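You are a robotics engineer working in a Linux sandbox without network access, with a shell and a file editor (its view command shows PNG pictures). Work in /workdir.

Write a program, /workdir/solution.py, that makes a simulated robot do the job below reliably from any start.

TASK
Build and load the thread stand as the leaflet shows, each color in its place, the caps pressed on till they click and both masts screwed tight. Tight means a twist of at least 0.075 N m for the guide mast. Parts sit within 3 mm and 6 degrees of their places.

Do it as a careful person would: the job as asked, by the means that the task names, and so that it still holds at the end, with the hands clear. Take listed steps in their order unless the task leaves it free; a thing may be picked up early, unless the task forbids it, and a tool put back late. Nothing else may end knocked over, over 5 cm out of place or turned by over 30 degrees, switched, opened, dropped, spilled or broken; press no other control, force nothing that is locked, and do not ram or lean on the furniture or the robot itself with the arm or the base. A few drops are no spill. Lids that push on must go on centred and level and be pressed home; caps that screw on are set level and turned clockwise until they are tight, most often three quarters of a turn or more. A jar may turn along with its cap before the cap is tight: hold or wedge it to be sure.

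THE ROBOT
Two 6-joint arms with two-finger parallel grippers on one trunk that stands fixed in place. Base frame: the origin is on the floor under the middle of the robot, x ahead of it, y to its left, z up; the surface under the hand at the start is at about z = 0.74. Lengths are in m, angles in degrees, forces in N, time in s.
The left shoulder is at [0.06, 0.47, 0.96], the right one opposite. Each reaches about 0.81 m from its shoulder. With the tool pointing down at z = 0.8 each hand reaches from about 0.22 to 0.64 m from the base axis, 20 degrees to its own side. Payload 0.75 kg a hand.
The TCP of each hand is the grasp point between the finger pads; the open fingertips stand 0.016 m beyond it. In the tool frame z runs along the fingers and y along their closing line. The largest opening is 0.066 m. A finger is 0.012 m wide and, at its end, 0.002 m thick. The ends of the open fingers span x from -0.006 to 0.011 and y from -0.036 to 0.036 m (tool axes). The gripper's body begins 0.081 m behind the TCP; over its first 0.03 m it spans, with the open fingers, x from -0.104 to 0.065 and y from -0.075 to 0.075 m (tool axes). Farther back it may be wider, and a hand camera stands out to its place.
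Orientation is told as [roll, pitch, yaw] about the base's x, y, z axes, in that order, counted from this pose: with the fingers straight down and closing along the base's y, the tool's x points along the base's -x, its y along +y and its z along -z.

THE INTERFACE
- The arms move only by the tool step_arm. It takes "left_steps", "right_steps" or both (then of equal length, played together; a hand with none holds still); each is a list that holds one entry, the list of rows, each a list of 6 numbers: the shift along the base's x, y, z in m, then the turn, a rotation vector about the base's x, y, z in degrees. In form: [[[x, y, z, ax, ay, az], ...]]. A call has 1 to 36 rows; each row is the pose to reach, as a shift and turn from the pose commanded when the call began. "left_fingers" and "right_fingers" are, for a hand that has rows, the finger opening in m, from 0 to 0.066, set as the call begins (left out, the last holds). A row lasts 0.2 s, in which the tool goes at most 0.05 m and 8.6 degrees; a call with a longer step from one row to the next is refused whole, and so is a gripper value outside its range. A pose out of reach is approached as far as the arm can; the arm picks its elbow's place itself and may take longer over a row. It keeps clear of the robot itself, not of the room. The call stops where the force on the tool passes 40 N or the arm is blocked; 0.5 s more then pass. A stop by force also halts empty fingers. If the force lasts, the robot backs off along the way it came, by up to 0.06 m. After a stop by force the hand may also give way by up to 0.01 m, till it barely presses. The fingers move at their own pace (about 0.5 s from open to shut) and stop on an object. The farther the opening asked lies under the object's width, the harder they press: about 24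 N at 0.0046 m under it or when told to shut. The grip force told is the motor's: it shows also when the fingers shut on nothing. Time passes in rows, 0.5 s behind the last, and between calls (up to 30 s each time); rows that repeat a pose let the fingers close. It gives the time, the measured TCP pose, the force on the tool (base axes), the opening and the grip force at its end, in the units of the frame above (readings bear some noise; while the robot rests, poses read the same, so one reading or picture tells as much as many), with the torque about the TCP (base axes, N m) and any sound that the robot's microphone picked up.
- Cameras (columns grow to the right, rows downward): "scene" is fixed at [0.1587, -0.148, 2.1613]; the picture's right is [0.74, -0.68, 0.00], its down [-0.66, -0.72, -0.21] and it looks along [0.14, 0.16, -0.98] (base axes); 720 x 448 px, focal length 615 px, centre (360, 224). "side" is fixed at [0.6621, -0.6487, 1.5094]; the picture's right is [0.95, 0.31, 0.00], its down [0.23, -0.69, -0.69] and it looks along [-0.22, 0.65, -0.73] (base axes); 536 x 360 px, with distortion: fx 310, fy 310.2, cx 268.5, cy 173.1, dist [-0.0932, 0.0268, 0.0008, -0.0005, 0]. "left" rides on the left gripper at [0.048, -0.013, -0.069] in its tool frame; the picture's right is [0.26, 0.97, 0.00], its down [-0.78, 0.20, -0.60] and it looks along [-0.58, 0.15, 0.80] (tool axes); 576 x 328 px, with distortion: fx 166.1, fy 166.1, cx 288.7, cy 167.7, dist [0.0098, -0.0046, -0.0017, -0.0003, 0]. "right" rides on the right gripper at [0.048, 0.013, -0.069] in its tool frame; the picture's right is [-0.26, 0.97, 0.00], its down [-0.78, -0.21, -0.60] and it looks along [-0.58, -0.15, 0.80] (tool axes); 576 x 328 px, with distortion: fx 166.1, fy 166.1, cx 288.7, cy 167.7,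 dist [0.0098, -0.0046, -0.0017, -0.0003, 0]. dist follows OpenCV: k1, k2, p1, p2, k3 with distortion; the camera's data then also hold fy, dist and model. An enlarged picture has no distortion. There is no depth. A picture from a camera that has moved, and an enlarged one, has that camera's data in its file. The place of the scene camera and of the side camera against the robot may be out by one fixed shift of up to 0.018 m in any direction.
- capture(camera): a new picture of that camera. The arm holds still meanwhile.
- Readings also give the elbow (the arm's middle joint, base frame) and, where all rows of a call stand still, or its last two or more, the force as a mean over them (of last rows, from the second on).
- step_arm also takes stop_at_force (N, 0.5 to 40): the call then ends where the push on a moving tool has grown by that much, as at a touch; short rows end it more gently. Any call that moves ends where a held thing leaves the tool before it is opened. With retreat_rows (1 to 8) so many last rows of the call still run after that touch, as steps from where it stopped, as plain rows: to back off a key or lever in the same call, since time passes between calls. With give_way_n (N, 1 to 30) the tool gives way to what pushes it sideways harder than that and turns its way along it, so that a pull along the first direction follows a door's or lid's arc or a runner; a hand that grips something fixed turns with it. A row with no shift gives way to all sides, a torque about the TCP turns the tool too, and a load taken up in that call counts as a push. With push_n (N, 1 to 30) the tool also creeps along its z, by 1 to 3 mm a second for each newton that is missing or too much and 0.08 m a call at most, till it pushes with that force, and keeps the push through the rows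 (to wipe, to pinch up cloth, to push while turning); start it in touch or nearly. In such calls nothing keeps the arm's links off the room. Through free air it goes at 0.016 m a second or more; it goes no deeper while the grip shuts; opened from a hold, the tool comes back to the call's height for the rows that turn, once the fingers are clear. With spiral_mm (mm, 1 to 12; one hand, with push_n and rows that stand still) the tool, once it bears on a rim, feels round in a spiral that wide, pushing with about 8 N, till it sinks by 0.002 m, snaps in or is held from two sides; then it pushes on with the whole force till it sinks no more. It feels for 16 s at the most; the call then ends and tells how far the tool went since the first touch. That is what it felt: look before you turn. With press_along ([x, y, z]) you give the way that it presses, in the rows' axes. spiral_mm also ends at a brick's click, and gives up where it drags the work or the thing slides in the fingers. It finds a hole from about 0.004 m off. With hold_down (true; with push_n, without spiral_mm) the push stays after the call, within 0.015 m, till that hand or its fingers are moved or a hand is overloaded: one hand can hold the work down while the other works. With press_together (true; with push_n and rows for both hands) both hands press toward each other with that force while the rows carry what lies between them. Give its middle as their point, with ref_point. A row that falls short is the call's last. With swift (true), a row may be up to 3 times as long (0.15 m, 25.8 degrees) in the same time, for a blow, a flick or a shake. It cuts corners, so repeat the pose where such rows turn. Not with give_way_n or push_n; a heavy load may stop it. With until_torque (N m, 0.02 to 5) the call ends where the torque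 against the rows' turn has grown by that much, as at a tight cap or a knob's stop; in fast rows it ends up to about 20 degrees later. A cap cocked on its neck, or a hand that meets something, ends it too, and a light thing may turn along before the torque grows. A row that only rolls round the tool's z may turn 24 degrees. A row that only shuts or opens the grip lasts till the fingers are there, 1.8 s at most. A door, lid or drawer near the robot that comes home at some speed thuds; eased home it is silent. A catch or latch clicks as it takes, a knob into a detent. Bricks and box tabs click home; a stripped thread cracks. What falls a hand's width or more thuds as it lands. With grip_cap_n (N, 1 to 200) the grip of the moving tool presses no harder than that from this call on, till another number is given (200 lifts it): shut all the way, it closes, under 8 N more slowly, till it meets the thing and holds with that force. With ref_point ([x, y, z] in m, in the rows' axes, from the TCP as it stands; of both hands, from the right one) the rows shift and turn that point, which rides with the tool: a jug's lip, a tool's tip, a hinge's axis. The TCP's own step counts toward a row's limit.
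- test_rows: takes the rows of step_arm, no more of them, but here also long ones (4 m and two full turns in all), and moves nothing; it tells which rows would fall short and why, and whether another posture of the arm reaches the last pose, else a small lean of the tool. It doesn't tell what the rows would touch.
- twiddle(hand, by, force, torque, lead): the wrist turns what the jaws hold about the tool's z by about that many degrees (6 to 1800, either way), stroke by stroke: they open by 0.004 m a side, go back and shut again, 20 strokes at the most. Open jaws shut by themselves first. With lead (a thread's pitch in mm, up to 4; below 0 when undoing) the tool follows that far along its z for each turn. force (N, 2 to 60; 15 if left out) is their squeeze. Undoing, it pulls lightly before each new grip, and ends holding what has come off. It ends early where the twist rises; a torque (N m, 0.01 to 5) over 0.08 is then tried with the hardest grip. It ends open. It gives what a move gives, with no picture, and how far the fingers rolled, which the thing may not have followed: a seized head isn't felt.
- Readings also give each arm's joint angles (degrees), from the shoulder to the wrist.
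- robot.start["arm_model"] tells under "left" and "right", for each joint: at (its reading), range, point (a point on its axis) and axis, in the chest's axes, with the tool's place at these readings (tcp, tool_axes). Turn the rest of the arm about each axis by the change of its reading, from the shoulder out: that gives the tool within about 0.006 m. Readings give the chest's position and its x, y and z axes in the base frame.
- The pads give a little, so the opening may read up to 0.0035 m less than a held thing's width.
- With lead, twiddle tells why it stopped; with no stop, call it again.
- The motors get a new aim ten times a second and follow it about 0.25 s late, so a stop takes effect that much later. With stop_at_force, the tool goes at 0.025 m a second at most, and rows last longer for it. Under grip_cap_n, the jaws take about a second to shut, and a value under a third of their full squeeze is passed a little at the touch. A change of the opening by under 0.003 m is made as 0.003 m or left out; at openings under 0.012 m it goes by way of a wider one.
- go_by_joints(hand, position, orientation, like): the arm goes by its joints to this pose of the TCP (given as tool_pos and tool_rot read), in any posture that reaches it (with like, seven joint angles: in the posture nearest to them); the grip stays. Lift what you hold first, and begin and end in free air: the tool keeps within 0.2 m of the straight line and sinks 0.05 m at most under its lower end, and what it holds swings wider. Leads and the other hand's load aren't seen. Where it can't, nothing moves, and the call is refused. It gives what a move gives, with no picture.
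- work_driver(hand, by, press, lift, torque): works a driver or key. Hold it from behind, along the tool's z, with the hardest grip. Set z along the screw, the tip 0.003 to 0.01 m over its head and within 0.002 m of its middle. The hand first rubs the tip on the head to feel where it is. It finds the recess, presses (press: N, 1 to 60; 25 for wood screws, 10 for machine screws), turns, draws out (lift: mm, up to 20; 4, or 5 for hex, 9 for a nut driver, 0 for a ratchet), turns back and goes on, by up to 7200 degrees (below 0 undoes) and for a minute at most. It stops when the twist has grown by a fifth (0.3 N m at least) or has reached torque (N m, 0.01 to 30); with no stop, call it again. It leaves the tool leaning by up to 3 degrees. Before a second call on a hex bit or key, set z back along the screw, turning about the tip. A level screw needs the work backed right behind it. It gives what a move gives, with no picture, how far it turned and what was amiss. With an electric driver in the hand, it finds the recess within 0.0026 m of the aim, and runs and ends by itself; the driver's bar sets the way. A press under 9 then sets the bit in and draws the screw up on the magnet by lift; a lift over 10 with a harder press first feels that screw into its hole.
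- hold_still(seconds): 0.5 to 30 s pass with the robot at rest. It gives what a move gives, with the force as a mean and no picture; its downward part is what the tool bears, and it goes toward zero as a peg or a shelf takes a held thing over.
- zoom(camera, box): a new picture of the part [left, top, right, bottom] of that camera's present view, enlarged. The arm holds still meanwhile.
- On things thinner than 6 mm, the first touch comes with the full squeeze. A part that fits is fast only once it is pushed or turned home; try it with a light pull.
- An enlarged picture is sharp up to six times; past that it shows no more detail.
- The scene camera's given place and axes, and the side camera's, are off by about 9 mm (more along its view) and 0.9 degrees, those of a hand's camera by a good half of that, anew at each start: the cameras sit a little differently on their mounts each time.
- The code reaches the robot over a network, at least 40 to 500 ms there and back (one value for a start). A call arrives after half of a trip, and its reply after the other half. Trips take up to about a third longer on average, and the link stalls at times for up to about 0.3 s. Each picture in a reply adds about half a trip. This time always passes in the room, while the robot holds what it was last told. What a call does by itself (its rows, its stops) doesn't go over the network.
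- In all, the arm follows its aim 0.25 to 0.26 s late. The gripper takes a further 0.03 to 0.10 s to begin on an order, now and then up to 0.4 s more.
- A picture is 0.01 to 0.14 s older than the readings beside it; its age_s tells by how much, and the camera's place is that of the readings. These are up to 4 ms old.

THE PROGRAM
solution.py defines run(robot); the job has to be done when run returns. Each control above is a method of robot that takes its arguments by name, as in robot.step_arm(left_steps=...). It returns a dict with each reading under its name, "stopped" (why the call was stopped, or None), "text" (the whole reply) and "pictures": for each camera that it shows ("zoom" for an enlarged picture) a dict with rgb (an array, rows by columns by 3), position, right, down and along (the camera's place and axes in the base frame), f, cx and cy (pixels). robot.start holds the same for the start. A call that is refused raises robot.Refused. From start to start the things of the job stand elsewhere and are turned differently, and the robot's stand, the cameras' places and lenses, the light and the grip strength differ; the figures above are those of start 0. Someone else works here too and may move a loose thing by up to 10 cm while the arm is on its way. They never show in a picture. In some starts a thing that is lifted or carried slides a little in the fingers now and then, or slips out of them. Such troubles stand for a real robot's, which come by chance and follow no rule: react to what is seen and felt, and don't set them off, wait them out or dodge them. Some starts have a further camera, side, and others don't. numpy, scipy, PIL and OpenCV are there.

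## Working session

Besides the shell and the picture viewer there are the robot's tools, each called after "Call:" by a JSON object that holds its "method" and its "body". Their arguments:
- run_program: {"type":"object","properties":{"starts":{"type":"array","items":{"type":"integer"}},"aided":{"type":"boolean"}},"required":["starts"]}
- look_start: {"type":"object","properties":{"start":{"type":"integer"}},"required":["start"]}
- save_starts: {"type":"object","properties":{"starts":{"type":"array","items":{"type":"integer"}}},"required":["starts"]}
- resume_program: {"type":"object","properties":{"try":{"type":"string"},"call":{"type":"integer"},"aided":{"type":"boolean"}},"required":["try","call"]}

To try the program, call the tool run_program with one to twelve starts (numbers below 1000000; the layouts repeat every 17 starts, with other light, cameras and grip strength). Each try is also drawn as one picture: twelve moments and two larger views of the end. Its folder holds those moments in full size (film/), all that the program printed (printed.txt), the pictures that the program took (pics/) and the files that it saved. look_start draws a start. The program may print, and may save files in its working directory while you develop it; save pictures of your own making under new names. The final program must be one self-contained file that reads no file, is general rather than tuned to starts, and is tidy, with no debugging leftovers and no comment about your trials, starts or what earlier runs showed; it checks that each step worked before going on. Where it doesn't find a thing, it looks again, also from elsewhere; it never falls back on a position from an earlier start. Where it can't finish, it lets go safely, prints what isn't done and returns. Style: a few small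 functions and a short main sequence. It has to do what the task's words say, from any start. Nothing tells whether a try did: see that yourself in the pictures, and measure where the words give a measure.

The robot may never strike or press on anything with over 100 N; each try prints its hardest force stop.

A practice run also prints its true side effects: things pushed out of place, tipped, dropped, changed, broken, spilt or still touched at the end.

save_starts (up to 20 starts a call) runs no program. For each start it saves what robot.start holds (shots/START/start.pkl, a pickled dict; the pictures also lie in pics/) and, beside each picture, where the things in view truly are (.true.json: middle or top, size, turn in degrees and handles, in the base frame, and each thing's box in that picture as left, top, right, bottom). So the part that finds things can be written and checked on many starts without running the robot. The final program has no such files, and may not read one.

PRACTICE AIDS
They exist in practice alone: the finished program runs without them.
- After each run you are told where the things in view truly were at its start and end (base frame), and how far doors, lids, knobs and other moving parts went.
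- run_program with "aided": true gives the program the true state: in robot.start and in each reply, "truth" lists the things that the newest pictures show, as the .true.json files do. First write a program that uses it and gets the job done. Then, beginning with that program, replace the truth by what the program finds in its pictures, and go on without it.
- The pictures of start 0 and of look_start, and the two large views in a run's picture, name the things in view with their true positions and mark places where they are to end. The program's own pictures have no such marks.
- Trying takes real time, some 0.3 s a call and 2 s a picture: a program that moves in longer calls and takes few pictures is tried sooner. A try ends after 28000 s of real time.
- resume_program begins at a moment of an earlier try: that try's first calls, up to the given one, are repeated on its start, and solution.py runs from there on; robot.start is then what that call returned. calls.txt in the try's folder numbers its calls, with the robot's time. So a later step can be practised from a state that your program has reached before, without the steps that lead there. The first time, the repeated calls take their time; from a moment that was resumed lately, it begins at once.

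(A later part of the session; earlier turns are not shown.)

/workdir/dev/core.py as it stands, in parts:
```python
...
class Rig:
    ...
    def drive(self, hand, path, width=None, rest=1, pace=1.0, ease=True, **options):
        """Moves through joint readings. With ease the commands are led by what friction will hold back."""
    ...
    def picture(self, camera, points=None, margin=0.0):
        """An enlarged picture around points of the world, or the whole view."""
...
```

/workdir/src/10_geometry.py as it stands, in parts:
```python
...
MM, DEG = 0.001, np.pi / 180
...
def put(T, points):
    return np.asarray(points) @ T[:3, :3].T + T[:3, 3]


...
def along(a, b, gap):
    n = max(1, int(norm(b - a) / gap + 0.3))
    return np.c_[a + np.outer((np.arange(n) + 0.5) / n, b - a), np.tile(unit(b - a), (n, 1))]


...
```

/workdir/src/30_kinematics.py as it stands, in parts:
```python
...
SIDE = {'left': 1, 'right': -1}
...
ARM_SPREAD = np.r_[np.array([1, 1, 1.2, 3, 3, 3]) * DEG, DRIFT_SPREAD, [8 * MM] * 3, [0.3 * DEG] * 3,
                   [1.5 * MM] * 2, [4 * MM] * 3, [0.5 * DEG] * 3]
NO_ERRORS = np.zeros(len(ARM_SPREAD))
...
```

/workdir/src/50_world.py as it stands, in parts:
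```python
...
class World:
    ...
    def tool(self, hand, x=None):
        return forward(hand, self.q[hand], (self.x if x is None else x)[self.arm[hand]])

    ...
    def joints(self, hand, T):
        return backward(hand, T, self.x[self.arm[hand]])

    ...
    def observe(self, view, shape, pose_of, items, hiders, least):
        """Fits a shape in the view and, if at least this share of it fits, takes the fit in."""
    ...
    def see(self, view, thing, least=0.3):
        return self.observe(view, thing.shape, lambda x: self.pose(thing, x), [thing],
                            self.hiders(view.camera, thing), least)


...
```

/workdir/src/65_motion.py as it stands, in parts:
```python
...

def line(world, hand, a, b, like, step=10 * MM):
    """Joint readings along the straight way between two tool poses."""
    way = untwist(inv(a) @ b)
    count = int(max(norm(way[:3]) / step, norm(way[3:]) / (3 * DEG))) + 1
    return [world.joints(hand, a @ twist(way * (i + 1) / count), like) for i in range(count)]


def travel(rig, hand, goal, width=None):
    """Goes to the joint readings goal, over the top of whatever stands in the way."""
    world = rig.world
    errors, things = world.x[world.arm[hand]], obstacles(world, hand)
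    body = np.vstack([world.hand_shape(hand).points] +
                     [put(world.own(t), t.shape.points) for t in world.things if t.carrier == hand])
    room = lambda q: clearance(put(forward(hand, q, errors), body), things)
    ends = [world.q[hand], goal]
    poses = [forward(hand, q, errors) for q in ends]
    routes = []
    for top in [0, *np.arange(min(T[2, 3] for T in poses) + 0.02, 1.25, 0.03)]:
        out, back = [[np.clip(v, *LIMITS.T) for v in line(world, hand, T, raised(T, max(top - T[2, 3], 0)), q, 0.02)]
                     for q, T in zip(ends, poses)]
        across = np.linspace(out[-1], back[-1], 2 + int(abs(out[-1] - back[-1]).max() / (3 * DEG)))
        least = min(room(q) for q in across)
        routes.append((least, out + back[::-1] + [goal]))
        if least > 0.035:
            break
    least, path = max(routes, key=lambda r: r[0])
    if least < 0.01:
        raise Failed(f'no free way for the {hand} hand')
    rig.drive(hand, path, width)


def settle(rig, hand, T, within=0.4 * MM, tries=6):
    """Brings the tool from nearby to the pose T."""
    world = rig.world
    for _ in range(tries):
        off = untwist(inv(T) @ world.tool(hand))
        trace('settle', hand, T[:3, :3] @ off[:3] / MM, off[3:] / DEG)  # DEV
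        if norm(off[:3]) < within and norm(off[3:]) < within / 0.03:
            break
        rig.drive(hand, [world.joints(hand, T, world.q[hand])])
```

```bash
cd /workdir; cat dev/build.py dev/trace.py dev/replay.py dev/bundle.py dev/t_close.py dev/t_jit.py; ls runs; cat /tmp/t7.py
```

```text
import sys, glob, re
"build.py [test.py | final]: joins src/*.py into solution.py (and dev/core.py for offline use)"
src = ''.join(open(f).read() for f in sorted(glob.glob('/workdir/src/*.py')))
arg = sys.argv[1] if len(sys.argv) > 1 else None
tr = open('/workdir/dev/trace.py').read()
open('/workdir/dev/core.py', 'w').write(src + tr)
if arg == 'final':
    out = ''.join(l for l in src.splitlines(True) if not l.rstrip().endswith('# DEV')).rstrip() + '\n'
elif arg == 'core':
    sys.exit()
else:
    out = src + tr + (open(arg).read() if arg else '') + '\nrun = spied(run)\n'
compile(out, 'solution.py', 'exec')
open('/workdir/solution.py', 'w').write(out)
print(len(out.splitlines()), 'lines')

# ---- dev only
import pickle, time, os, sys, traceback
np.set_printoptions(linewidth=220, suppress=True, precision=2)
TR = dict(n=0, calls=0, t0=time.time(), log=[], verbose=1, pics=0)
def fmt(x): return '[' + ' '.join('%.1f' % v for v in x) + ']'
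def trace(kind, *a):
    if kind == 'see':
        view, shape, C, x, hiders, share, surprise, items = a
        TR['n'] += 1
        name = getattr(items[0], 'kind', 'finger').replace(' ', '_') if items else 'finger'
        uv0 = view.outline(shape, C, hiders, 9)[1]; uv = view.outline(shape, C @ twist(x), hiders, 6)[1]
        print('   see %d %s %s f%d n%d share %.2f sur %.1f d%s r%s' % (TR['n'], view.camera, name, view.f, len(uv), share, surprise, fmt(x[:3] / MM), fmt(x[3:] / DEG)))
        if TR.get('draw', 1):
            im = view.rgb.copy()
            for u, col in ((uv0, (255, 0, 0)), (uv, (0, 255, 0))):
                for p in u: cv2.circle(im, tuple(int(c) for c in p * 16), 11, col, -1, cv2.LINE_AA, 4)
            cv2.putText(im, '%d %s %s %.2f' % (TR['n'], view.camera, name, share), (4, 16), 0, .55, (0, 255, 255), 1, cv2.LINE_AA)
            cv2.imwrite(TR.get('dir', '') + 'see_%04d.jpg' % TR['n'], im[..., ::-1], [cv2.IMWRITE_JPEG_QUALITY, 88])
    elif kind == 'drive':
        hand, slack, err, r = a
        if TR['verbose'] > 1 or r['stopped']:
            print('   drive #%d %s t%.0f slack %s err %s F %s w %.1f %s' % (TR['calls'], hand[0], r['clock'], np.round(slack / DEG, 2), np.round(err / DEG, 2), fmt(r[hand + '_ft_force']), r[hand + '_width'] / MM, r['stopped'] or ''))
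    elif kind == 'settle':
        if TR['verbose'] > 1: print('   settle', a[0][0], np.round(a[1], 2), np.round(a[2], 2))
    else:
        print('#%d' % TR['calls'], kind, *a)
class Spy:
    "records every call; pictures are kept as png bytes"
    def __init__(s, robot):
        s.robot, s.start, s.Refused = robot, robot.start, robot.Refused
        TR['log'].append(('start', {}, s.pack(robot.start)))
    def pack(s, r):
        r = dict(r)
        r['pictures'] = {k: {**p, 'rgb': cv2.imencode('.jpg', p['rgb'], [cv2.IMWRITE_JPEG_QUALITY, 97, cv2.IMWRITE_JPEG_SAMPLING_FACTOR, cv2.IMWRITE_JPEG_SAMPLING_FACTOR_444])[1]} for k, p in r.get('pictures', {}).items()}
        return r
    def __getattr__(s, name):
        def f(**k):
            r = getattr(s.robot, name)(**k); TR['calls'] += 1
            TR['log'].append((name, k, s.pack(r)))
            if 'truth' in r: TR['truth'] = r['truth']
            return r
        return f
def unpack(r):
    r = dict(r); r['pictures'] = {k: {**p, 'rgb': cv2.imdecode(p['rgb'], 1)} for k, p in r['pictures'].items()}; return r
def spied(main):
    def run(robot):
        try: main(Spy(robot))
        except Exception: traceback.print_exc(file=sys.stdout)
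        finally:
            pickle.dump(TR['log'], open('log.pkl', 'wb')); print('real time %.0f s, cpu %.0f s, calls %d' % (time.time() - TR['t0'], time.process_time(), TR['calls']))
    return run
import sys; sys.path.insert(0,'/workdir/dev')
from core import *
import core
KIND={'thread stand base':'base','thread guide':'guide','cone pin':'cone pin','spool pin':'spool pin','cone seat':'seat','thread cone':'cone','thread reel':'reel','wound bobbin':'bobbin'}
class Fake:
    def __init__(s,start): s.start=start
def load(run):
    log=pickle.load(open(f'/workdir/runs/{run}/log.pkl','rb'))
    return log
def views(log):
    "yields (index, rig, view)"
    rig=Rig(Fake(unpack(log[0][2]))); w=rig.world
    yield 0,rig,None
    for i,(name,args,r) in enumerate(log[1:],1):
        if name=='zoom':
            p=unpack(r)['pictures']['zoom']; c=args['camera']
            if c in SIDE: w.moved(c,polish(c,camera_pose(p)@inv(w.mount[c]),w.q[c]))
            yield i,rig,View(c,p)
        elif 'left_tool_pos' in r: rig.take(r)
def mosaic_of(log):
    s=unpack(log[0][2])['pictures']['scene']
    tiles=[unpack(r)['pictures']['zoom'] for n,a,r in log if n=='zoom' and a['camera']=='scene'][:9]
    whole={k:3*s[k] for k in ('f','cx','cy')}; size=tuple(3*np.array(s['rgb'].shape[1::-1]))
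    rgb=cv2.resize(s['rgb'],size)
    for t in tiles:
        k=whole['f']/t['f']
        M=np.array([[k,0,whole['cx']-.5-k*(t['cx']-.5)],[0,k,whole['cy']-.5-k*(t['cy']-.5)]])
        cv2.warpAffine(t['rgb'],M,size,rgb,borderMode=cv2.BORDER_TRANSPARENT)
    return View('scene',{**whole,'rgb':rgb}),camera_pose(s)
def topdown(v,C,px=.002,x=(1.1,.2),y=(.75,-.75)):
    X,Y=np.meshgrid(np.arange(x[0],x[1],-px),np.arange(y[0],y[1],-px),indexing='ij')
    uv=v.pixels(put(inv(C),np.dstack([X,Y,0*X+TABLE])))
    return cv2.remap(cv2.GaussianBlur(v.rgb,(0,0),px*400),uv.astype(np.float32),None,cv2.INTER_LINEAR)
from replay import *
from scipy.spatial import cKDTree
def signed(view,shape,C,hiders,pts,nrm):
    _,uv,n=view.outline(shape,C,hiders,1.5)
    d,j=cKDTree(np.c_[uv,6*np.c_[n[:,0]**2-n[:,1]**2,2*n[:,0]*n[:,1]]]).query(np.c_[pts,6*np.c_[nrm[:,0]**2-nrm[:,1]**2,2*nrm[:,0]*nrm[:,1]]])
    s=np.sign((n[j]*nrm).sum(1))
    return ((uv[j]-pts)*n[j]).sum(1)*s
def bundle(make,p0,sp,groups,reaches=(6,4,3,3,2,2,2),verbose=True):
    "groups: dicts x (6), S (6x6), views [(view, C0, D, extra, hiders)]: pose = C0 @ twist(x) @ D"
    p=np.array(p0,float); p0=p.copy(); sp=np.array(sp,float); free=np.nonzero(sp)[0]; k=len(free)
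    for reach in reaches:
        A=np.diag(sp[free]**-2.); b=-A@(p-p0)[free]; keep=[]; shares=[]; res=[]
        for g in groups:
            H=np.zeros((k+6,k+6)); h=np.zeros(k+6); Si=np.linalg.inv(g['S']); H[k:,k:]=Si; h[k:]=-Si@g['x']
            for view,C0,extra,hiders in g['views']:
                C=C0@twist(g['x']); sh=make(p,extra)
                pts,uv,n=view.outline(sh,C,hiders)
                if len(pts)<12: continue
                e,wt=view.match(uv,n,reach,1.0); off=((e-uv)*n).sum(1)
                Jx=(pixel_slopes(view,C,pts)*n[:,:,None]).sum(1); Jp=np.zeros((len(uv),k)); s0=signed(view,sh,C,hiders,uv,n)
                for a,i in enumerate(free):
                    pp=p.copy(); pp[i]+=.02; Jp[:,a]=(signed(view,make(pp,extra),C,hiders,uv,n)-s0)/.02
                bad=abs(Jp).max(1)>3*view.f/norm(C[:3,3])*MM*3
                J=np.c_[Jp,Jx]; w=wt/(1+(off/(.35*reach))**2)*~bad
                H+=J.T@(J*w[:,None]); h+=J.T@(w*off); shares.append(np.mean(wt*(abs(off)<1))); res+=list(abs(off[wt>.5]))
            Hx=np.linalg.inv(H[k:,k:]); A+=H[:k,:k]-H[:k,k:]@Hx@H[k:,:k]; b+=h[:k]-H[:k,k:]@Hx@h[k:]; keep.append((Hx,H[k:,:k],h[k:]))
        dp=np.linalg.solve(A,b); p[free]+=dp
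        for g,(Hx,B,hx) in zip(groups,keep): g['x']=untwist(twist(g['x'])@twist(Hx@(hx-B@dp)))
        if verbose: print('reach',reach,'share %.2f med %.2f'%(np.mean(shares),np.median(res)),p)
    sd=np.zeros(len(p)); sd[free]=np.sqrt(np.diag(np.linalg.inv(A))); print('sd',sd)
    return p
def draw(view,shape,C,hiders=(),k=1.0,gamma=1):
    im=cv2.resize((255*(view.rgb/255.)**gamma).astype(np.uint8),None,fx=k,fy=k,interpolation=cv2.INTER_CUBIC)
    for p in view.outline(shape,C,hiders,7)[1]: cv2.circle(im,tuple(int(c) for c in ((p+.5)*k-.5)*16),12,(0,255,0),-1,cv2.LINE_AA,4)
    return im
def sheet(ims,cols,name='/workdir/pics/m.png'):
    ims=list(ims)+[ims[0]*0]*(-len(ims)%cols)
    cv2.imwrite(name,np.vstack([np.hstack(ims[i:i+cols]) for i in range(0,len(ims),cols)])[...,::-1])
KIND={'thread stand base':'base','thread guide':'guide','cone pin':'cone pin','spool pin':'spool pin','cone seat':'seat','thread cone':'cone','thread reel':'reel','wound bobbin':'bobbin'}
def run(robot):
    TR['verbose']=0; TR['draw']=0
    rig=Rig(robot); w=rig.world
    for t in robot.start['truth']:
        k=KIND[t['name']]
        w.add(k,frame([*t['centre'][:2],t['foot_top_z'][0]],about(2,(t['yaw']+90)*DEG if k in('base','guide') else 0)),spread(4,.3,.1 if 'pin' not in k else 1,1 if k in('base','guide') else .01))
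    for p in ([.634,-.232],[.502,-.462]): w.add('cap',frame([*p,TABLE]),spread(6,.3,.1))
    w.add('block',frame([.40,-.264,TABLE],about(2,-10*DEG)),spread(5,.3,.1,1.5))
    for p in ([.282,-.39],[.548,-.296]): w.add('mast',frame([*p,.757],about(2,-22*DEG)@about(1,93.5*DEG)),np.r_[[1*MM,6*MM,6*MM],[1.5*DEG,.5*DEG,.01*DEG]])
    w.add('leaflet',frame([.745,-.04,TABLE],about(2,-2*DEG)),spread(8,.3,.1,2))
    def view(h,things,point,head,tilt,dists=(.03,.05,.07,.09,.12,.15,.2),pts=None,fine=0):
        for d in dists:
            R=leaning(bearing(h,point)+head*DEG,tilt*DEG); T=frame(point-R@[0,0,d],R); q=w.joints(h,T)
            if reachable(q) and clearance(put(T,w.hand_shape(h).points),obstacles(w,h))>.02: break
        else: return print('no view',things[0].kind,head,tilt)
        TR['verbose']=2*fine
        travel(rig,h,q)
        if fine: settle(rig,h,T,.2*MM)
        TR['verbose']=0
        v=rig.picture(h,np.vstack([put(w.pose(t),t.shape.points) for t in things]) if pts is None else pts,.008)
        TR['log'].append(('note',{'things':[w.things.index(t) for t in things]},{'pictures':{}}))
        for t in things: w.see(v,t,.25)
    base=w.all('base')[0]; c=w.pose(base)[:3,3]
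    for h,s in SIDE.items(): rig.drive(h,[np.array([-s*90,-35,130,0,85,0])*DEG])
    for h,s in SIDE.items():
        for head,tilt in ((0,25),(50,25),(-45,25),(10,50)): view(h,[base],c+[0,s*.05,0],s*head,tilt,(.13,.16,.2))
        todo={'left':[w.all('seat')[2],w.all('cone')[1],w.all('reel')[0]],'right':[w.all('bobbin')[0],w.all('cap')[1],w.all('mast')[0],w.all('block')[0],w.all('guide')[0]]}[h]
        for t in todo:
            p=put(w.pose(t),t.shape.middle)
            more=w.all('cone pin')+w.all('spool pin') if t.kind=='block' else []
            for head,tilt in ((0,0),(-60,5),(0,25),(40,35),(-35,50),(0,55)): view(h,[t]+more,p,head,tilt,fine=t.kind=='cone')
        if h=='right':
            m=w.all('mast')[0]
            for z in (.0,.16):
                p=put(w.pose(m),[0,0,z])
                for head,tilt in ((0,0),(-40,30),(50,10)): view(h,[m],p,head,tilt,pts=p+np.array([[0,0,.02],[0,0,-.02]]))
            for t in (w.all('spool pin')[1],w.all('cone pin')[2]):
                for head,tilt in ((0,20),(-50,40)): view(h,[t],put(w.pose(t),[0,0,.06]),head,tilt)
        for xy in ([.035,s*.128],[-.035,0],[.035,s*.07]):
            p=put(w.pose(base),[*xy,.028])
            for head,tilt in ((0,25),(s*30,50)): view(h,[base],p,head,tilt,pts=p+np.array([[0,0,.012],[0,0,-.012]]))
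        g=w.all('guide')[0]; p=put(w.pose(g),[0,s*.11,0])
        view(h,[g],p,0,40,pts=p+np.array([[0,.03,0],[0,-.03,0]]))
        travel(rig,h,np.array([-s*90,-35,130,0,85,0])*DEG)
    pickle.dump([(t.kind,w.pose(t)) for t in w.things],open('things.pkl','wb'))
def run(robot):
    TR['verbose']=0
    rig=Rig(robot); w=rig.world; h='left'; rng=np.random.default_rng(0)
    p=np.array([.5,.08,.86]); T=frame(p,leaning(bearing(h,p),30*DEG))
    rig.drive(h,[w.joints(h,T)]); print(w.q[h]/DEG)
    tip=put(inv(T),p-.05*UP); B=about(2,bearing(h,p))
    def seq(name,amp,prof,n=9):
        out=[]; amp=np.array(amp)*DEG
        for i in range(n):
            q0=w.q[h].copy(); dq=rng.normal(size=6)*.1*DEG*(amp!=0); c0=q0+SAG
            rig.call('step_arm',left_steps=[[row(forward(h,c0),forward(h,c0+dq-k*amp)) for k in prof]])
            e=w.q[h]-q0-dq; out.append(np.r_[e/DEG,(put(forward(h,w.q[h]),tip)-put(forward(h,q0+dq),tip))@B/MM])
        out=np.array(out); print(name,'first',out[0],'\n   mean',out[1:].mean(0),'\n   sd  ',out[1:].std(0))
    seq('small',[.7,3,-1.5,1.3,1.3,1.3],[1,1,0])
    seq('small, rest',[.7,3,-1.5,1.3,1.3,1.3],[1,1,0,0,0])
    seq('large',[1.2,4,-2.5,2.5,2.5,2.5],[1,1,0,0])
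    seq('large slow',[1.2,4,-2.5,2.5,2.5,2.5],[1,1,.7,.4,.2,0,0])
    seq('waist only',[.7,0,0,0,0,0],[1,1,0,0])
    seq('waist+elbow',[.7,0,1.5,0,0,0],[1,1,0,0])
    seq('waist+q5',[.7,0,0,0,1.3,0],[1,1,0,0])
    print('shoulder only')
    for d in (-2,-1,1,1,.5,.5,.3,.3,.3,-2,-1,3):
        q0=w.q[h].copy(); c0=q0+SAG
        rig.call('step_arm',left_steps=[[row(forward(h,c0),forward(h,c0+k*d*np.eye(6)[1]*DEG)) for k in (.5,1,1)]])
        print(d,(w.q[h]-q0)/DEG,(put(forward(h,w.q[h]),tip)-put(forward(h,q0),tip))@B/MM)
002_start0
003_start0
004_start2
005_start2
006_start2
007_start2
008_start2
009_start2
010_start2
011_start17
011_start18
011_start19
011_start20
011_start21
011_start22
011_start23
011_start24
011_start25
012_start26
012_start27
012_start28
012_start29
012_start30
012_start31
012_start32
012_start33
013_start28
014_start28
015_start28
import sys,glob; sys.path.insert(0,'/workdir/dev')
from bundle import *
class Wire:
    def __init__(s,lines): s.lines=np.array(lines)*MM; s.middle=s.lines.mean((0,1))
    def edges(s,eye,gap):
        f=np.vstack([along(a,b,gap) for a,b in s.lines]); return f[:,:3],f[:,3:]
def make(p,width,n=3):
    half=width/MM/2
    L=[((p[0],0,16),(p[1],0,16)),((p[0],0,16),(p[2],p[3],-8)),((p[4],p[5],16),(p[6],p[7],-4))][:n]
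    return Wire([[(x,s*(half+y+p[8]),z) for x,y,z in l] for l in L for s in (1,-1)])
p0=[-2.5,8.5,-11,2.4,8.5,2,12,9,0]
groups=[]
for run in sorted(glob.glob('runs/01[12]_*')):
    n=0; log=load(run[5:])
    for i,rig,v in views(log):
        if v is None or v.camera=='scene': continue
        n+=1; w=rig.world
        if n>4: break
        C=inv(w.mount[v.camera]); wd=w.width[v.camera]
        if n%2:
            S=np.diag(np.r_[[4.5*MM]*3,[.6*DEG]*3]**2); x,H,share=fit(v,make(p0,wd),C,S)
            groups.append(dict(x=x,S=S,views=[],name=run[-2:]+v.camera[0],share=share,mount=w.mount[v.camera]))
        groups[-1]['views'].append((v,C,wd,()))
print(' '.join('%s %.2f'%(g['name'],g['share']) for g in groups))
p=bundle(make,p0,[1,1,5,3,2,1,6,6,.3],groups,(14,14,10,10,8,6,4))
for g in groups:
    v,C,wd,_=g['views'][0]; g['x'],H,g['share']=fit(v,make(p,wd),C,g['S'])
print(' '.join('%s %.2f'%(g['name'],g['share']) for g in groups))
p=bundle(make,p,[1,1,5,3,2,1,6,6,.3],groups,(6,4,3,3,2,2,2))
M=np.array([inv(inv(g['mount'])@twist(g['x']))[:3,3]/MM for g in groups]); G=np.array([g['mount'][:3,3]/MM for g in groups])
print('true',M[0::2].mean(0),M[0::2].std(0),M[1::2].mean(0),M[1::2].std(0),'\ngiven',G[0::2].mean(0),G[0::2].std(0),'diff sd',(M-G).std(0),'rot mean',np.mean([g['x'][3:] for g in groups],0)/DEG,'rot sd',np.std([g['x'][3:] for g in groups],0)/DEG)
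sheet([draw(v,make(p,e),C@twist(g['x']),gamma=.6,k=.8) for g in groups[6:12] for v,C,e,_ in g['views']],4)
```

View /workdir/start0/pics/000_scene.png

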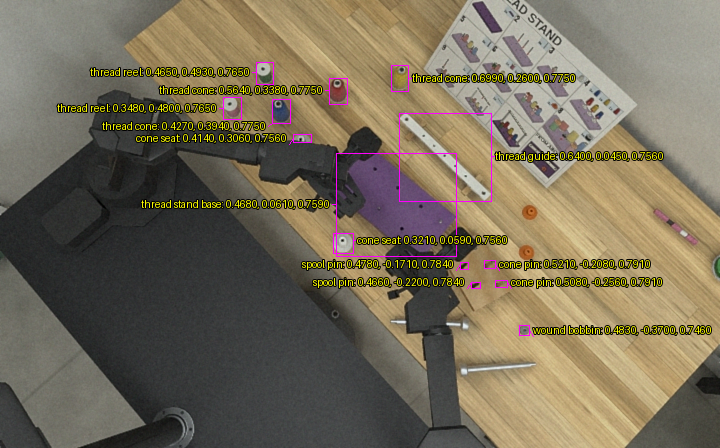

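```bash
cd /workdir; ls pics | head -80; ls runs/013_start28 | head; cat runs/015_start28/printed.txt | head -60; cat runs/014_start28/printed.txt | head -60
```

```text
a
m.png
m2.png
calls.txt
film
film.png
log.pkl
pics
printed.txt
solution.py
things.pkl
[-41.6   35.45  82.13   0.37  32.92  -0.48]
small first [ 0.03 -0.14  1.32 -0.51 -0.98  0.34 -4.22 -0.93 -5.22] 
   mean [-0.01  0.    0.    0.04  0.01 -0.06 -0.04 -0.04 -0.04] 
   sd   [0.12 0.19 0.32 0.37 0.3  0.44 0.51 0.59 0.68]
small, rest first [ 0.04  0.16 -0.22  0.02  0.09  0.09  0.59  0.49 -0.43] 
   mean [-0.   -0.01  0.02  0.02 -0.02  0.04 -0.04  0.06  0.03] 
   sd   [0.08 0.09 0.18 0.28 0.15 0.22 0.49 0.6  0.61]
large first [ 0.    0.05 -0.01 -0.49  0.09 -0.07 -0.43 -1.25 -0.58] 
   mean [ 0.01 -0.02 -0.    0.02 -0.02  0.01  0.14  0.14  0.21] 
   sd   [0.09 0.12 0.28 0.2  0.32 0.2  0.39 1.   0.43]
large slow first [-0.07  0.09 -0.12  0.41  0.15 -0.22 -0.13  0.26 -0.49] 
   mean [ 0.01  0.01 -0.01 -0.04  0.    0.04  0.   -0.   -0.07] 
   sd   [0.14 0.04 0.19 0.45 0.31 0.64 0.56 0.54 0.53]
waist only first [ 0.03  0.09 -0.2   0.08  0.21  0.04  0.22  0.49  0.  ] 
   mean [-0.01  0.02 -0.04  0.01 -0.01 -0.01  0.21 -0.04  0.02] 
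   sd   [0.09 0.03 0.07 0.34 0.14 0.39 0.39 0.62 0.27]
waist+elbow first [ 0.05  0.04 -0.46 -0.31  0.1   0.37  2.48 -0.15  2.31] 
   mean [-0.    0.02  0.02  0.04 -0.02 -0.03 -0.13  0.09 -0.28] 
   sd   [0.07 0.03 0.22 0.32 0.16 0.29 0.86 0.32 1.06]
waist+q5 first [-0.07  0.02  0.01  0.07 -0.13 -0.12  0.42 -0.58  0.01] 
   mean [-0.    0.01  0.02 -0.03 -0.03  0.01 -0.02 -0.1  -0.16] 
   sd   [0.06 0.04 0.07 0.26 0.31 0.35 1.13 0.33 0.47]
shoulder only
-2 [ 0.04 -0.07 -0.09  0.18  0.76  0.04] [-2.18  0.82  0.  ]
-1 [-0.01 -1.    0.13  0.09 -0.13 -0.17] [2.51 0.12 9.7 ]
1 [ 0.06  0.01 -0.06  0.04 -0.05 -0.24] [0.55 0.61 0.4 ]
1 [-0.01  0.   -0.01  0.3   0.   -0.18] [ 0.02  0.57 -0.  ]
0.5 [-0.01  0.01  0.07 -0.19  0.02  0.15] [-0.54 -0.47 -0.6 ]
0.5 [ 0.02  0.54 -0.05 -0.21 -0.09  0.2 ] [-0.86 -0.26 -5.1 ]
0.3 [-0.01  0.18  0.15 -0.19 -0.13  0.15] [-0.98 -0.52 -2.6 ]
0.3 [-0.01  0.34 -0.05 -0.09 -0.09  0.15] [-0.33 -0.27 -3.  ]
0.3 [ 0.02  0.45 -0.01  0.48  0.25 -0.31] [-2.32  1.25 -4.99]
-2 [ 0.03  0.02 -0.1  -0.12 -0.03  0.22] [0.66 0.11 0.4 ]
-1 [ 0.02 -0.75  0.08 -0.12  0.08  0.21] [1.45 0.02 7.09]
3 [-0.06  0.47  0.09  0.15 -0.06 -0.44] [-1.73 -0.43 -5.29]
real time 64 s, cpu 1 s, calls 76
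[-41.64  34.47  73.96   0.14  46.96  -0.32]
zero 1 row!
[[ 0.02  0.    0.08 -0.01 -0.08  0.02  0.    0.2  -0.4  -0.    0.   -0.  ]
 [ 0.03  0.04 -0.02 -0.02  0.08  0.03 -0.    0.3  -0.4   0.07  0.08  0.  ]
 [ 0.01  0.01  0.05 -0.   -0.06  0.01  0.    0.1  -0.3   0.    0.   -0.  ]
 [-0.01 -0.04  0.16  0.   -0.11 -0.01 -0.3   0.2  -0.4   0.    0.   -0.  ]
 [ 0.01  0.06 -0.08 -0.01  0.12  0.01 -0.    0.1  -0.3   0.07  0.08  0.  ]
 [-0.01 -0.04  0.08  0.   -0.05 -0.01 -0.2   0.1  -0.1   0.    0.   -0.  ]
 [ 0.01  0.01  0.05 -0.   -0.06  0.01 -0.    0.1  -0.3  -0.   -0.   -0.  ]
 [ 0.01  0.05 -0.08 -0.01  0.13  0.01 -0.    0.1  -0.2   0.07  0.08  0.  ]]
 mean [ 0.    0.01  0.03 -0.   -0.    0.   -0.08  0.12 -0.27  0.02  0.03  0.  ] 
 sd [0.01 0.04 0.09 0.   0.09 0.01 0.12 0.04 0.09 0.03 0.04 0.  ] 
 sd of running sum [0.   0.02 0.05 0.   0.06 0.01 0.08 0.03 0.07 0.02 0.02 0.  ]
zero 4 rows

 mean [ 0.    0.04 -0.01 -0.    0.01  0.    0.    0.03 -0.32  0.02  0.03 -0.  ] 
 sd [0.01 0.03 0.07 0.01 0.09 0.02 0.12 0.07 0.07 0.03 0.04 0.  ] 
 sd of running sum [0.01 0.02 0.04 0.01 0.05 0.01 0.09 0.07 0.04 0.02 0.02 0.  ]
all joints .2 deg, 1 row!
[[ 0.15 -0.01  0.01  0.08 -0.01  0.26  1.1   1.3   0.    0.14 -0.12 -0.12]
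 [ 0.13  0.11 -0.06  0.15  0.35  0.11  0.4   1.9  -1.2   0.4   0.18 -0.02]
 [ 0.31  0.17 -0.    0.05 -0.07  0.35  2.2   2.5  -1.6   0.2  -0.05 -0.02]
 [ 0.03  0.17 -0.1   0.67  0.02  0.03  1.5   1.4  -1.1   0.54 -0.36 -0.22]
 [ 0.26  0.38 -0.42  0.14  0.53  0.16  1.9   2.4  -2.    0.47  0.25  0.08]
 [ 0.25  0.06 -0.12 -0.05  0.06  0.35  1.8   1.6   0.1   0.07 -0.06 -0.06]
 [ 0.26  0.16 -0.01  0.01 -0.06  0.23  1.7   2.   -1.5   0.14  0.01  0.04]
 [ 0.05  0.22 -0.36  0.66  0.41  0.07  1.6   1.6  -0.5   0.68 -0.22 -0.23]
 [ 0.23  0.17 -0.14  0.12  0.07 -0.05  1.9   1.9  -0.9   0.14  0.01  0.24]
 [ 0.23  0.35 -0.44 -0.05  0.58  0.18  1.3   1.9  -1.6   0.34  0.37  0.1 ]
 [ 0.19  0.07  0.04  0.23 -0.06  0.67  1.5   2.   -0.9   0.41 -0.24 -0.51]
 [ 0.26  0.45 -0.7   0.07  0.74  0.14  2.2   2.   -1.2   0.41  0.3   0.14]
 [ 0.05  0.08 -0.07  0.57 -0.05  0.04  1.6   1.3  -0.2   0.41 -0.38 -0.18]
 [ 0.31  0.37 -0.39  0.14  0.39  0.22  2.3   2.7  -1.9   0.41  0.16  0.07]
 [ 0.26  0.04 -0.04  0.01 -0.01  0.24  1.8   2.   -0.1   0.07 -0.06  0.04]
 [ 0.15  0.31 -0.21  0.61  0.24  0.05  1.8   2.6  -2.1   0.68 -0.1  -0.09]
 [ 0.23  0.01 -0.06  0.02  0.03  0.2   1.6   1.8   0.2   0.07 -0.06  0.04]
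 [ 0.16  0.33 -0.25  0.01  0.32  0.08  0.8   1.5  -2.2   0.28  0.29  0.1 ]
 [ 0.19  0.09 -0.22 -0.    0.21  0.29  1.4   1.4   0.2   0.14  0.01 -0.07]
 [ 0.14  0.21  0.03  0.44 -0.03  0.52  1.3   2.3  -2.2   0.61 -0.18 -0.5 ]
 [ 0.31  0.09 -0.1  -0.04  0.07  0.42  1.9   2.4  -0.4   0.14  0.   -0.07]
 [ 0.17  0.41 -0.42  0.01  0.4   0.1   1.2   1.4  -2.1   0.28  0.28  0.1 ]
 [ 0.06  0.33 -0.45  0.73  0.43  0.02  1.9   1.9  -1.    0.75 -0.18 -0.17]
 [ 0.35  0.03 -0.   -0.1  -0.05  0.3   2.    2.6  -0.3   0.    0.    0.1 ]]
 mean [ 0.21  0.21 -0.21  0.17  0.21  0.21  1.66  1.98 -1.04  0.32  0.01 -0.04] 
 sd [0.08 0.15 0.21 0.26 0.24 0.19 0.38 0.43 0.85 0.22 0.21 0.21] 
 sd of running sum [0.06 0.1  0.18 0.19 0.19 0.17 0.53 0.35 0.49 0.15 0.14 0.18]
all joints .2 deg, 4 rows

 mean [ 0.2   0.21 -0.22  0.19  0.21  0.17  1.51  2.21 -1.04  0.32  0.04  0.01] 
 sd [0.08 0.15 0.27 0.27 0.26 0.12 0.51 0.46 0.87 0.21 0.2  0.12] 
 sd of running sum [0.06 0.11 0.22 0.18 0.2  0.12 0.34 0.31 0.53 0.13 0.13 0.08]
all joints .03 deg, 1 row!
[[ 0.01  0.02 -0.03 -0.    0.01  0.01  0.1  -0.    0.    0.    0.   -0.  ]
 [ 0.01  0.02 -0.03 -0.    0.01  0.01  0.1   0.   -0.   -0.   -0.    0.  ]
 [ 0.01  0.02 -0.03 -0.    0.01  0.01  0.1   0.   -0.   -0.   -0.    0.  ]
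 [ 0.02  0.05  0.11  0.07  0.24  0.03 -0.9   1.2  -1.3   0.29  0.28 -0.  ]
 [ 0.02  0.07 -0.09 -0.01  0.02  0.02  0.3   0.   -0.2   0.   -0.    0.  ]
 [ 0.02 -0.06  0.12 -0.02 -0.17  0.01  0.1   0.1   0.   -0.07 -0.07  0.  ]
 [ 0.03  0.06 -0.11 -0.02  0.05  0.05  0.4   0.1  -0.    0.   -0.    0.  ]
 [ 0.03  0.1  -0.19 -0.    0.18  0.05  0.3   0.2  -0.1   0.07  0.07 -0.  ]
```

```bash
cd /workdir; python3 - <<'E'
import re
p='src/10_geometry.py'; s=open(p).read()
s=s.rstrip()+'''


class Wire:
    """Bare edges, given by their ends in mm."""

    def __init__(self, lines):
        self.lines = np.array(lines) * MM
        self.points = self.lines.reshape(-1, 3)
        self.middle = self.points.mean(0)

    def edges(self, eye, gap):
        found = np.vstack([along(a, b, gap) for a, b in self.lines])
        return found[:, :3], found[:, 3:]

'''
open(p,'w').write(s)
p='src/20_parts.py'; s=open(p).read()
s=s.rstrip()+'''


def finger_edges(width):
    """The edges of the fingertips that the hand's own camera sees."""
    lines = [((-0.9, 0, 16), (8.9, 0, 16)), ((-0.9, 0, 16), (-9.5, 2.4, -8)), ((8.9, 2.1, 16), (13, 10.9, -4))]
    return Wire([[(x, s * (width / MM / 2 + y - 0.12), z) for x, y, z in line] for line in lines for s in (1, -1)])

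'''
open(p,'w').write(s)
p='src/30_kinematics.py'; s=open(p).read()
s=s.replace("[1.5 * MM] * 2, [4 * MM] * 3, [0.5 * DEG] * 3]","[1.5 * MM] * 2, [5 * MM] * 3, [0.4 * DEG] * 3]")
open(p,'w').write(s)
p='src/65_motion.py'; s=open(p).read()
s=s.replace("def line(world, hand, a, b, like, step=10 * MM):","def line(world, hand, a, b, step=10 * MM):").replace("/ count), like) for","/ count)) for").replace("max(top - T[2, 3], 0)), q, 0.02)]\n                     for q, T in zip(ends, poses)]","max(top - T[2, 3], 0)), 0.02)]\n                     for T in poses]").replace("world.joints(hand, T, world.q[hand])","world.joints(hand, T)")
open(p,'w').write(s)
p='dev/t_close.py'; s=open(p).read()
s=s.replace("""    for h,s in SIDE.items(): rig.drive(h,[np.array([-s*90,-35,130,0,85,0])*DEG])
""","""    for h,s in SIDE.items():
        e=finger_edges(w.width[h]); v=rig.picture(h,put(w.tool(h),e.points),.012)
        w.observe(v,e,lambda x:w.tool(h,x),[],(),.6)
    for h,s in SIDE.items(): rig.drive(h,[np.array([-s*90,-35,130,0,85,0])*DEG])
""").replace("for t in things: w.see(v,t,.25)","for t in things: w.see(v,t,.55 if t.kind=='base' else .3)").replace("fine=t.kind=='cone'","fine=0")
open(p,'w').write(s)
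E
python3 dev/build.py dev/t_close.py
```

```text
900 lines
```

Call:
{"method": "run_program", "body": {"starts": [28], "aided": true}}

```text
start 28: the program ran to its end; ended at 372 s after 143 calls; force stops 0; side effects: none; picture: runs/016_start28/film.png
truly, at the start (base frame, m): thread stand base middle [0.478, -0.012, 0.759], turned -89.0 degrees; cone pin middle [0.434, -0.219, 0.791], turned -100.0 degrees; cone seat middle [0.313, 0.318, 0.756], turned -86.0 degrees; thread cone middle [0.409, 0.382, 0.775], turned -174.0 degrees; cone pin middle [0.425, -0.268, 0.791], turned -100.0 degrees; cone seat middle [0.356, 0.081, 0.756], turned -49.0 degrees; thread cone middle [0.437, 0.205, 0.775], turned -92.0 degrees; cone pin middle [0.416, -0.317, 0.791], turned -100.0 degrees; cone seat middle [0.356, 0.205, 0.756], turned 122.0 degrees; thread cone middle [0.501, 0.315, 0.775], turned 166.0 degrees; spool pin middle [0.38, -0.234, 0.784], turned -100.0 degrees; thread reel middle [0.626, 0.375, 0.765], turned -17.0 degrees; spool pin middle [0.371, -0.284, 0.784], turned -100.0 degrees; thread reel middle [0.588, 0.483, 0.765], turned 153.0 degrees; wound bobbin middle [0.3, -0.203, 0.746], turned -169.0 degrees; thread guide middle [0.614, 0.035, 0.756], turned -94.0 degrees
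truly, at the end (base frame, m): thread stand base middle [0.478, -0.012, 0.759], turned -89.0 degrees; cone pin middle [0.434, -0.219, 0.791], turned -100.0 degrees; cone seat middle [0.313, 0.318, 0.756], turned -86.0 degrees; thread cone middle [0.409, 0.382, 0.775], turned -174.0 degrees; cone pin middle [0.425, -0.268, 0.791], turned -100.0 degrees; cone seat middle [0.356, 0.081, 0.756], turned -49.0 degrees; thread cone middle [0.437, 0.205, 0.775], turned -92.0 degrees; cone pin middle [0.416, -0.317, 0.791], turned -100.0 degrees; cone seat middle [0.356, 0.205, 0.756], turned 122.0 degrees; thread cone middle [0.501, 0.315, 0.775], turned 166.0 degrees; spool pin middle [0.38, -0.234, 0.784], turned -100.0 degrees; thread reel middle [0.626, 0.375, 0.765], turned -17.0 degrees; spool pin middle [0.371, -0.284, 0.784], turned -100.0 degrees; thread reel middle [0.588, 0.483, 0.765], turned 153.0 degrees; wound bobbin middle [0.3, -0.203, 0.746], turned -169.0 degrees; thread guide middle [0.614, 0.035, 0.756], turned -94.0 degrees
 share 0.75 sur 0.9 d[-0.3 0.1 -0.1] r[0.1 0.3 -0.0]
   see 69 right cone_pin f298 n59 share 0.78 sur 0.6 d[-0.1 0.0 -0.1] r[0.1 0.1 -0.0]
   see 70 right spool_pin f298 n47 share 0.62 sur 0.5 d[-0.0 0.0 -0.1] r[-0.0 -0.1 0.0]
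   see 71 right spool_pin f298 n61 share 0.68 sur 0.9 d[-0.2 0.1 -0.1] r[0.0 0.0 0.0]
   see 72 right block f288 n145 share 0.75 sur 1.5 d[-0.3 -0.6 -1.1] r[-0.1 0.1 0.0]
   see 73 right cone_pin f288 n42 share 0.68 sur 0.6 d[-0.2 -0.0 0.1] r[-0.1 0.0 0.0]
   see 74 right cone_pin f288 n48 share 0.76 sur 0.2 d[0.1 -0.0 -0.0] r[0.0 -0.0 -0.0]
   see 75 right cone_pin f288 n48 share 0.71 sur 0.3 d[-0.0 -0.1 0.0] r[0.0 -0.0 -0.0]
   see 76 right spool_pin f288 n74 share 0.73 sur 0.5 d[0.2 -0.0 -0.1] r[-0.1 0.0 0.0]
   see 77 right spool_pin f288 n72 share 0.72 sur 0.7 d[0.1 -0.1 -0.1] r[-0.0 0.0 0.0]
no view block 0 55
no view guide 0 0
no view guide -60 5
no view guide 0 25
no view guide 40 35
   see 78 right guide f278 n247 share 0.94 sur 1.0 d[-0.3 -0.6 -0.9] r[0.0 0.1 -0.1]
no view guide 0 55
   see 79 right mast f998 n160 share 0.15 sur 2.5 d[-0.4 -0.6 1.1] r[-0.2 -0.1 -0.1]
   see 80 right mast f789 n135 share 0.36 sur 5.4 d[-1.7 0.8 4.0] r[0.4 -0.4 0.0]
   see 81 right mast f988 n242 share 0.20 sur 2.7 d[0.3 -0.5 1.4] r[0.0 -0.2 -0.0]
   see 82 right mast f988 n146 share 0.57 sur 2.1 d[0.0 -1.3 0.7] r[-0.1 -0.1 -0.1]
   see 83 right mast f818 n208 share 0.66 sur 1.6 d[-0.1 -1.0 -0.2] r[-0.2 0.1 -0.2]
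   see 84 right mast f988 n164 share 0.64 sur 2.1 d[0.4 -1.2 0.8] r[-0.1 -0.2 -0.1]
   see 85 right spool_pin f528 n121 share 0.91 sur 2.0 d[-0.7 0.3 -0.9] r[0.1 0.2 -0.1]
   see 86 right spool_pin f500 n103 share 0.82 sur 1.6 d[-0.3 -0.2 -1.0] r[0.0 0.1 -0.0]
   see 87 right cone_pin f592 n112 share 0.87 sur 1.3 d[-0.2 -0.0 -0.8] r[0.0 0.1 -0.0]
   see 88 right cone_pin f482 n83 share 0.91 sur 1.1 d[-0.0 -0.4 -0.6] r[-0.0 0.1 -0.0]
   see 89 right base f989 n154 share 0.71 sur 2.9 d[0.4 0.1 -0.8] r[0.2 0.0 0.2]
   see 90 right base f992 n135 share 0.62 sur 1.2 d[-0.7 0.6 0.4] r[0.1 0.1 0.2]
   see 91 right base f988 n59 share 0.65 sur 1.6 d[0.3 0.4 1.3] r[0.1 -0.1 0.0]
   see 92 right base f997 n206 share 0.88 sur 2.4 d[-0.6 -0.3 0.6] r[-0.1 0.1 0.1]
   see 93 right base f998 n104 share 0.76 sur 2.4 d[0.4 0.1 -0.8] r[-0.0 0.2 -0.0]
   see 94 right base f988 n127 share 0.86 sur 1.9 d[0.3 0.0 0.4] r[-0.0 0.2 -0.0]
   see 95 right guide f1000 n171 share 0.66 sur 2.8 d[-0.2 1.1 -2.5] r[0.1 0.1 -0.1]
real time 270 s, cpu 36 s, calls 143
```

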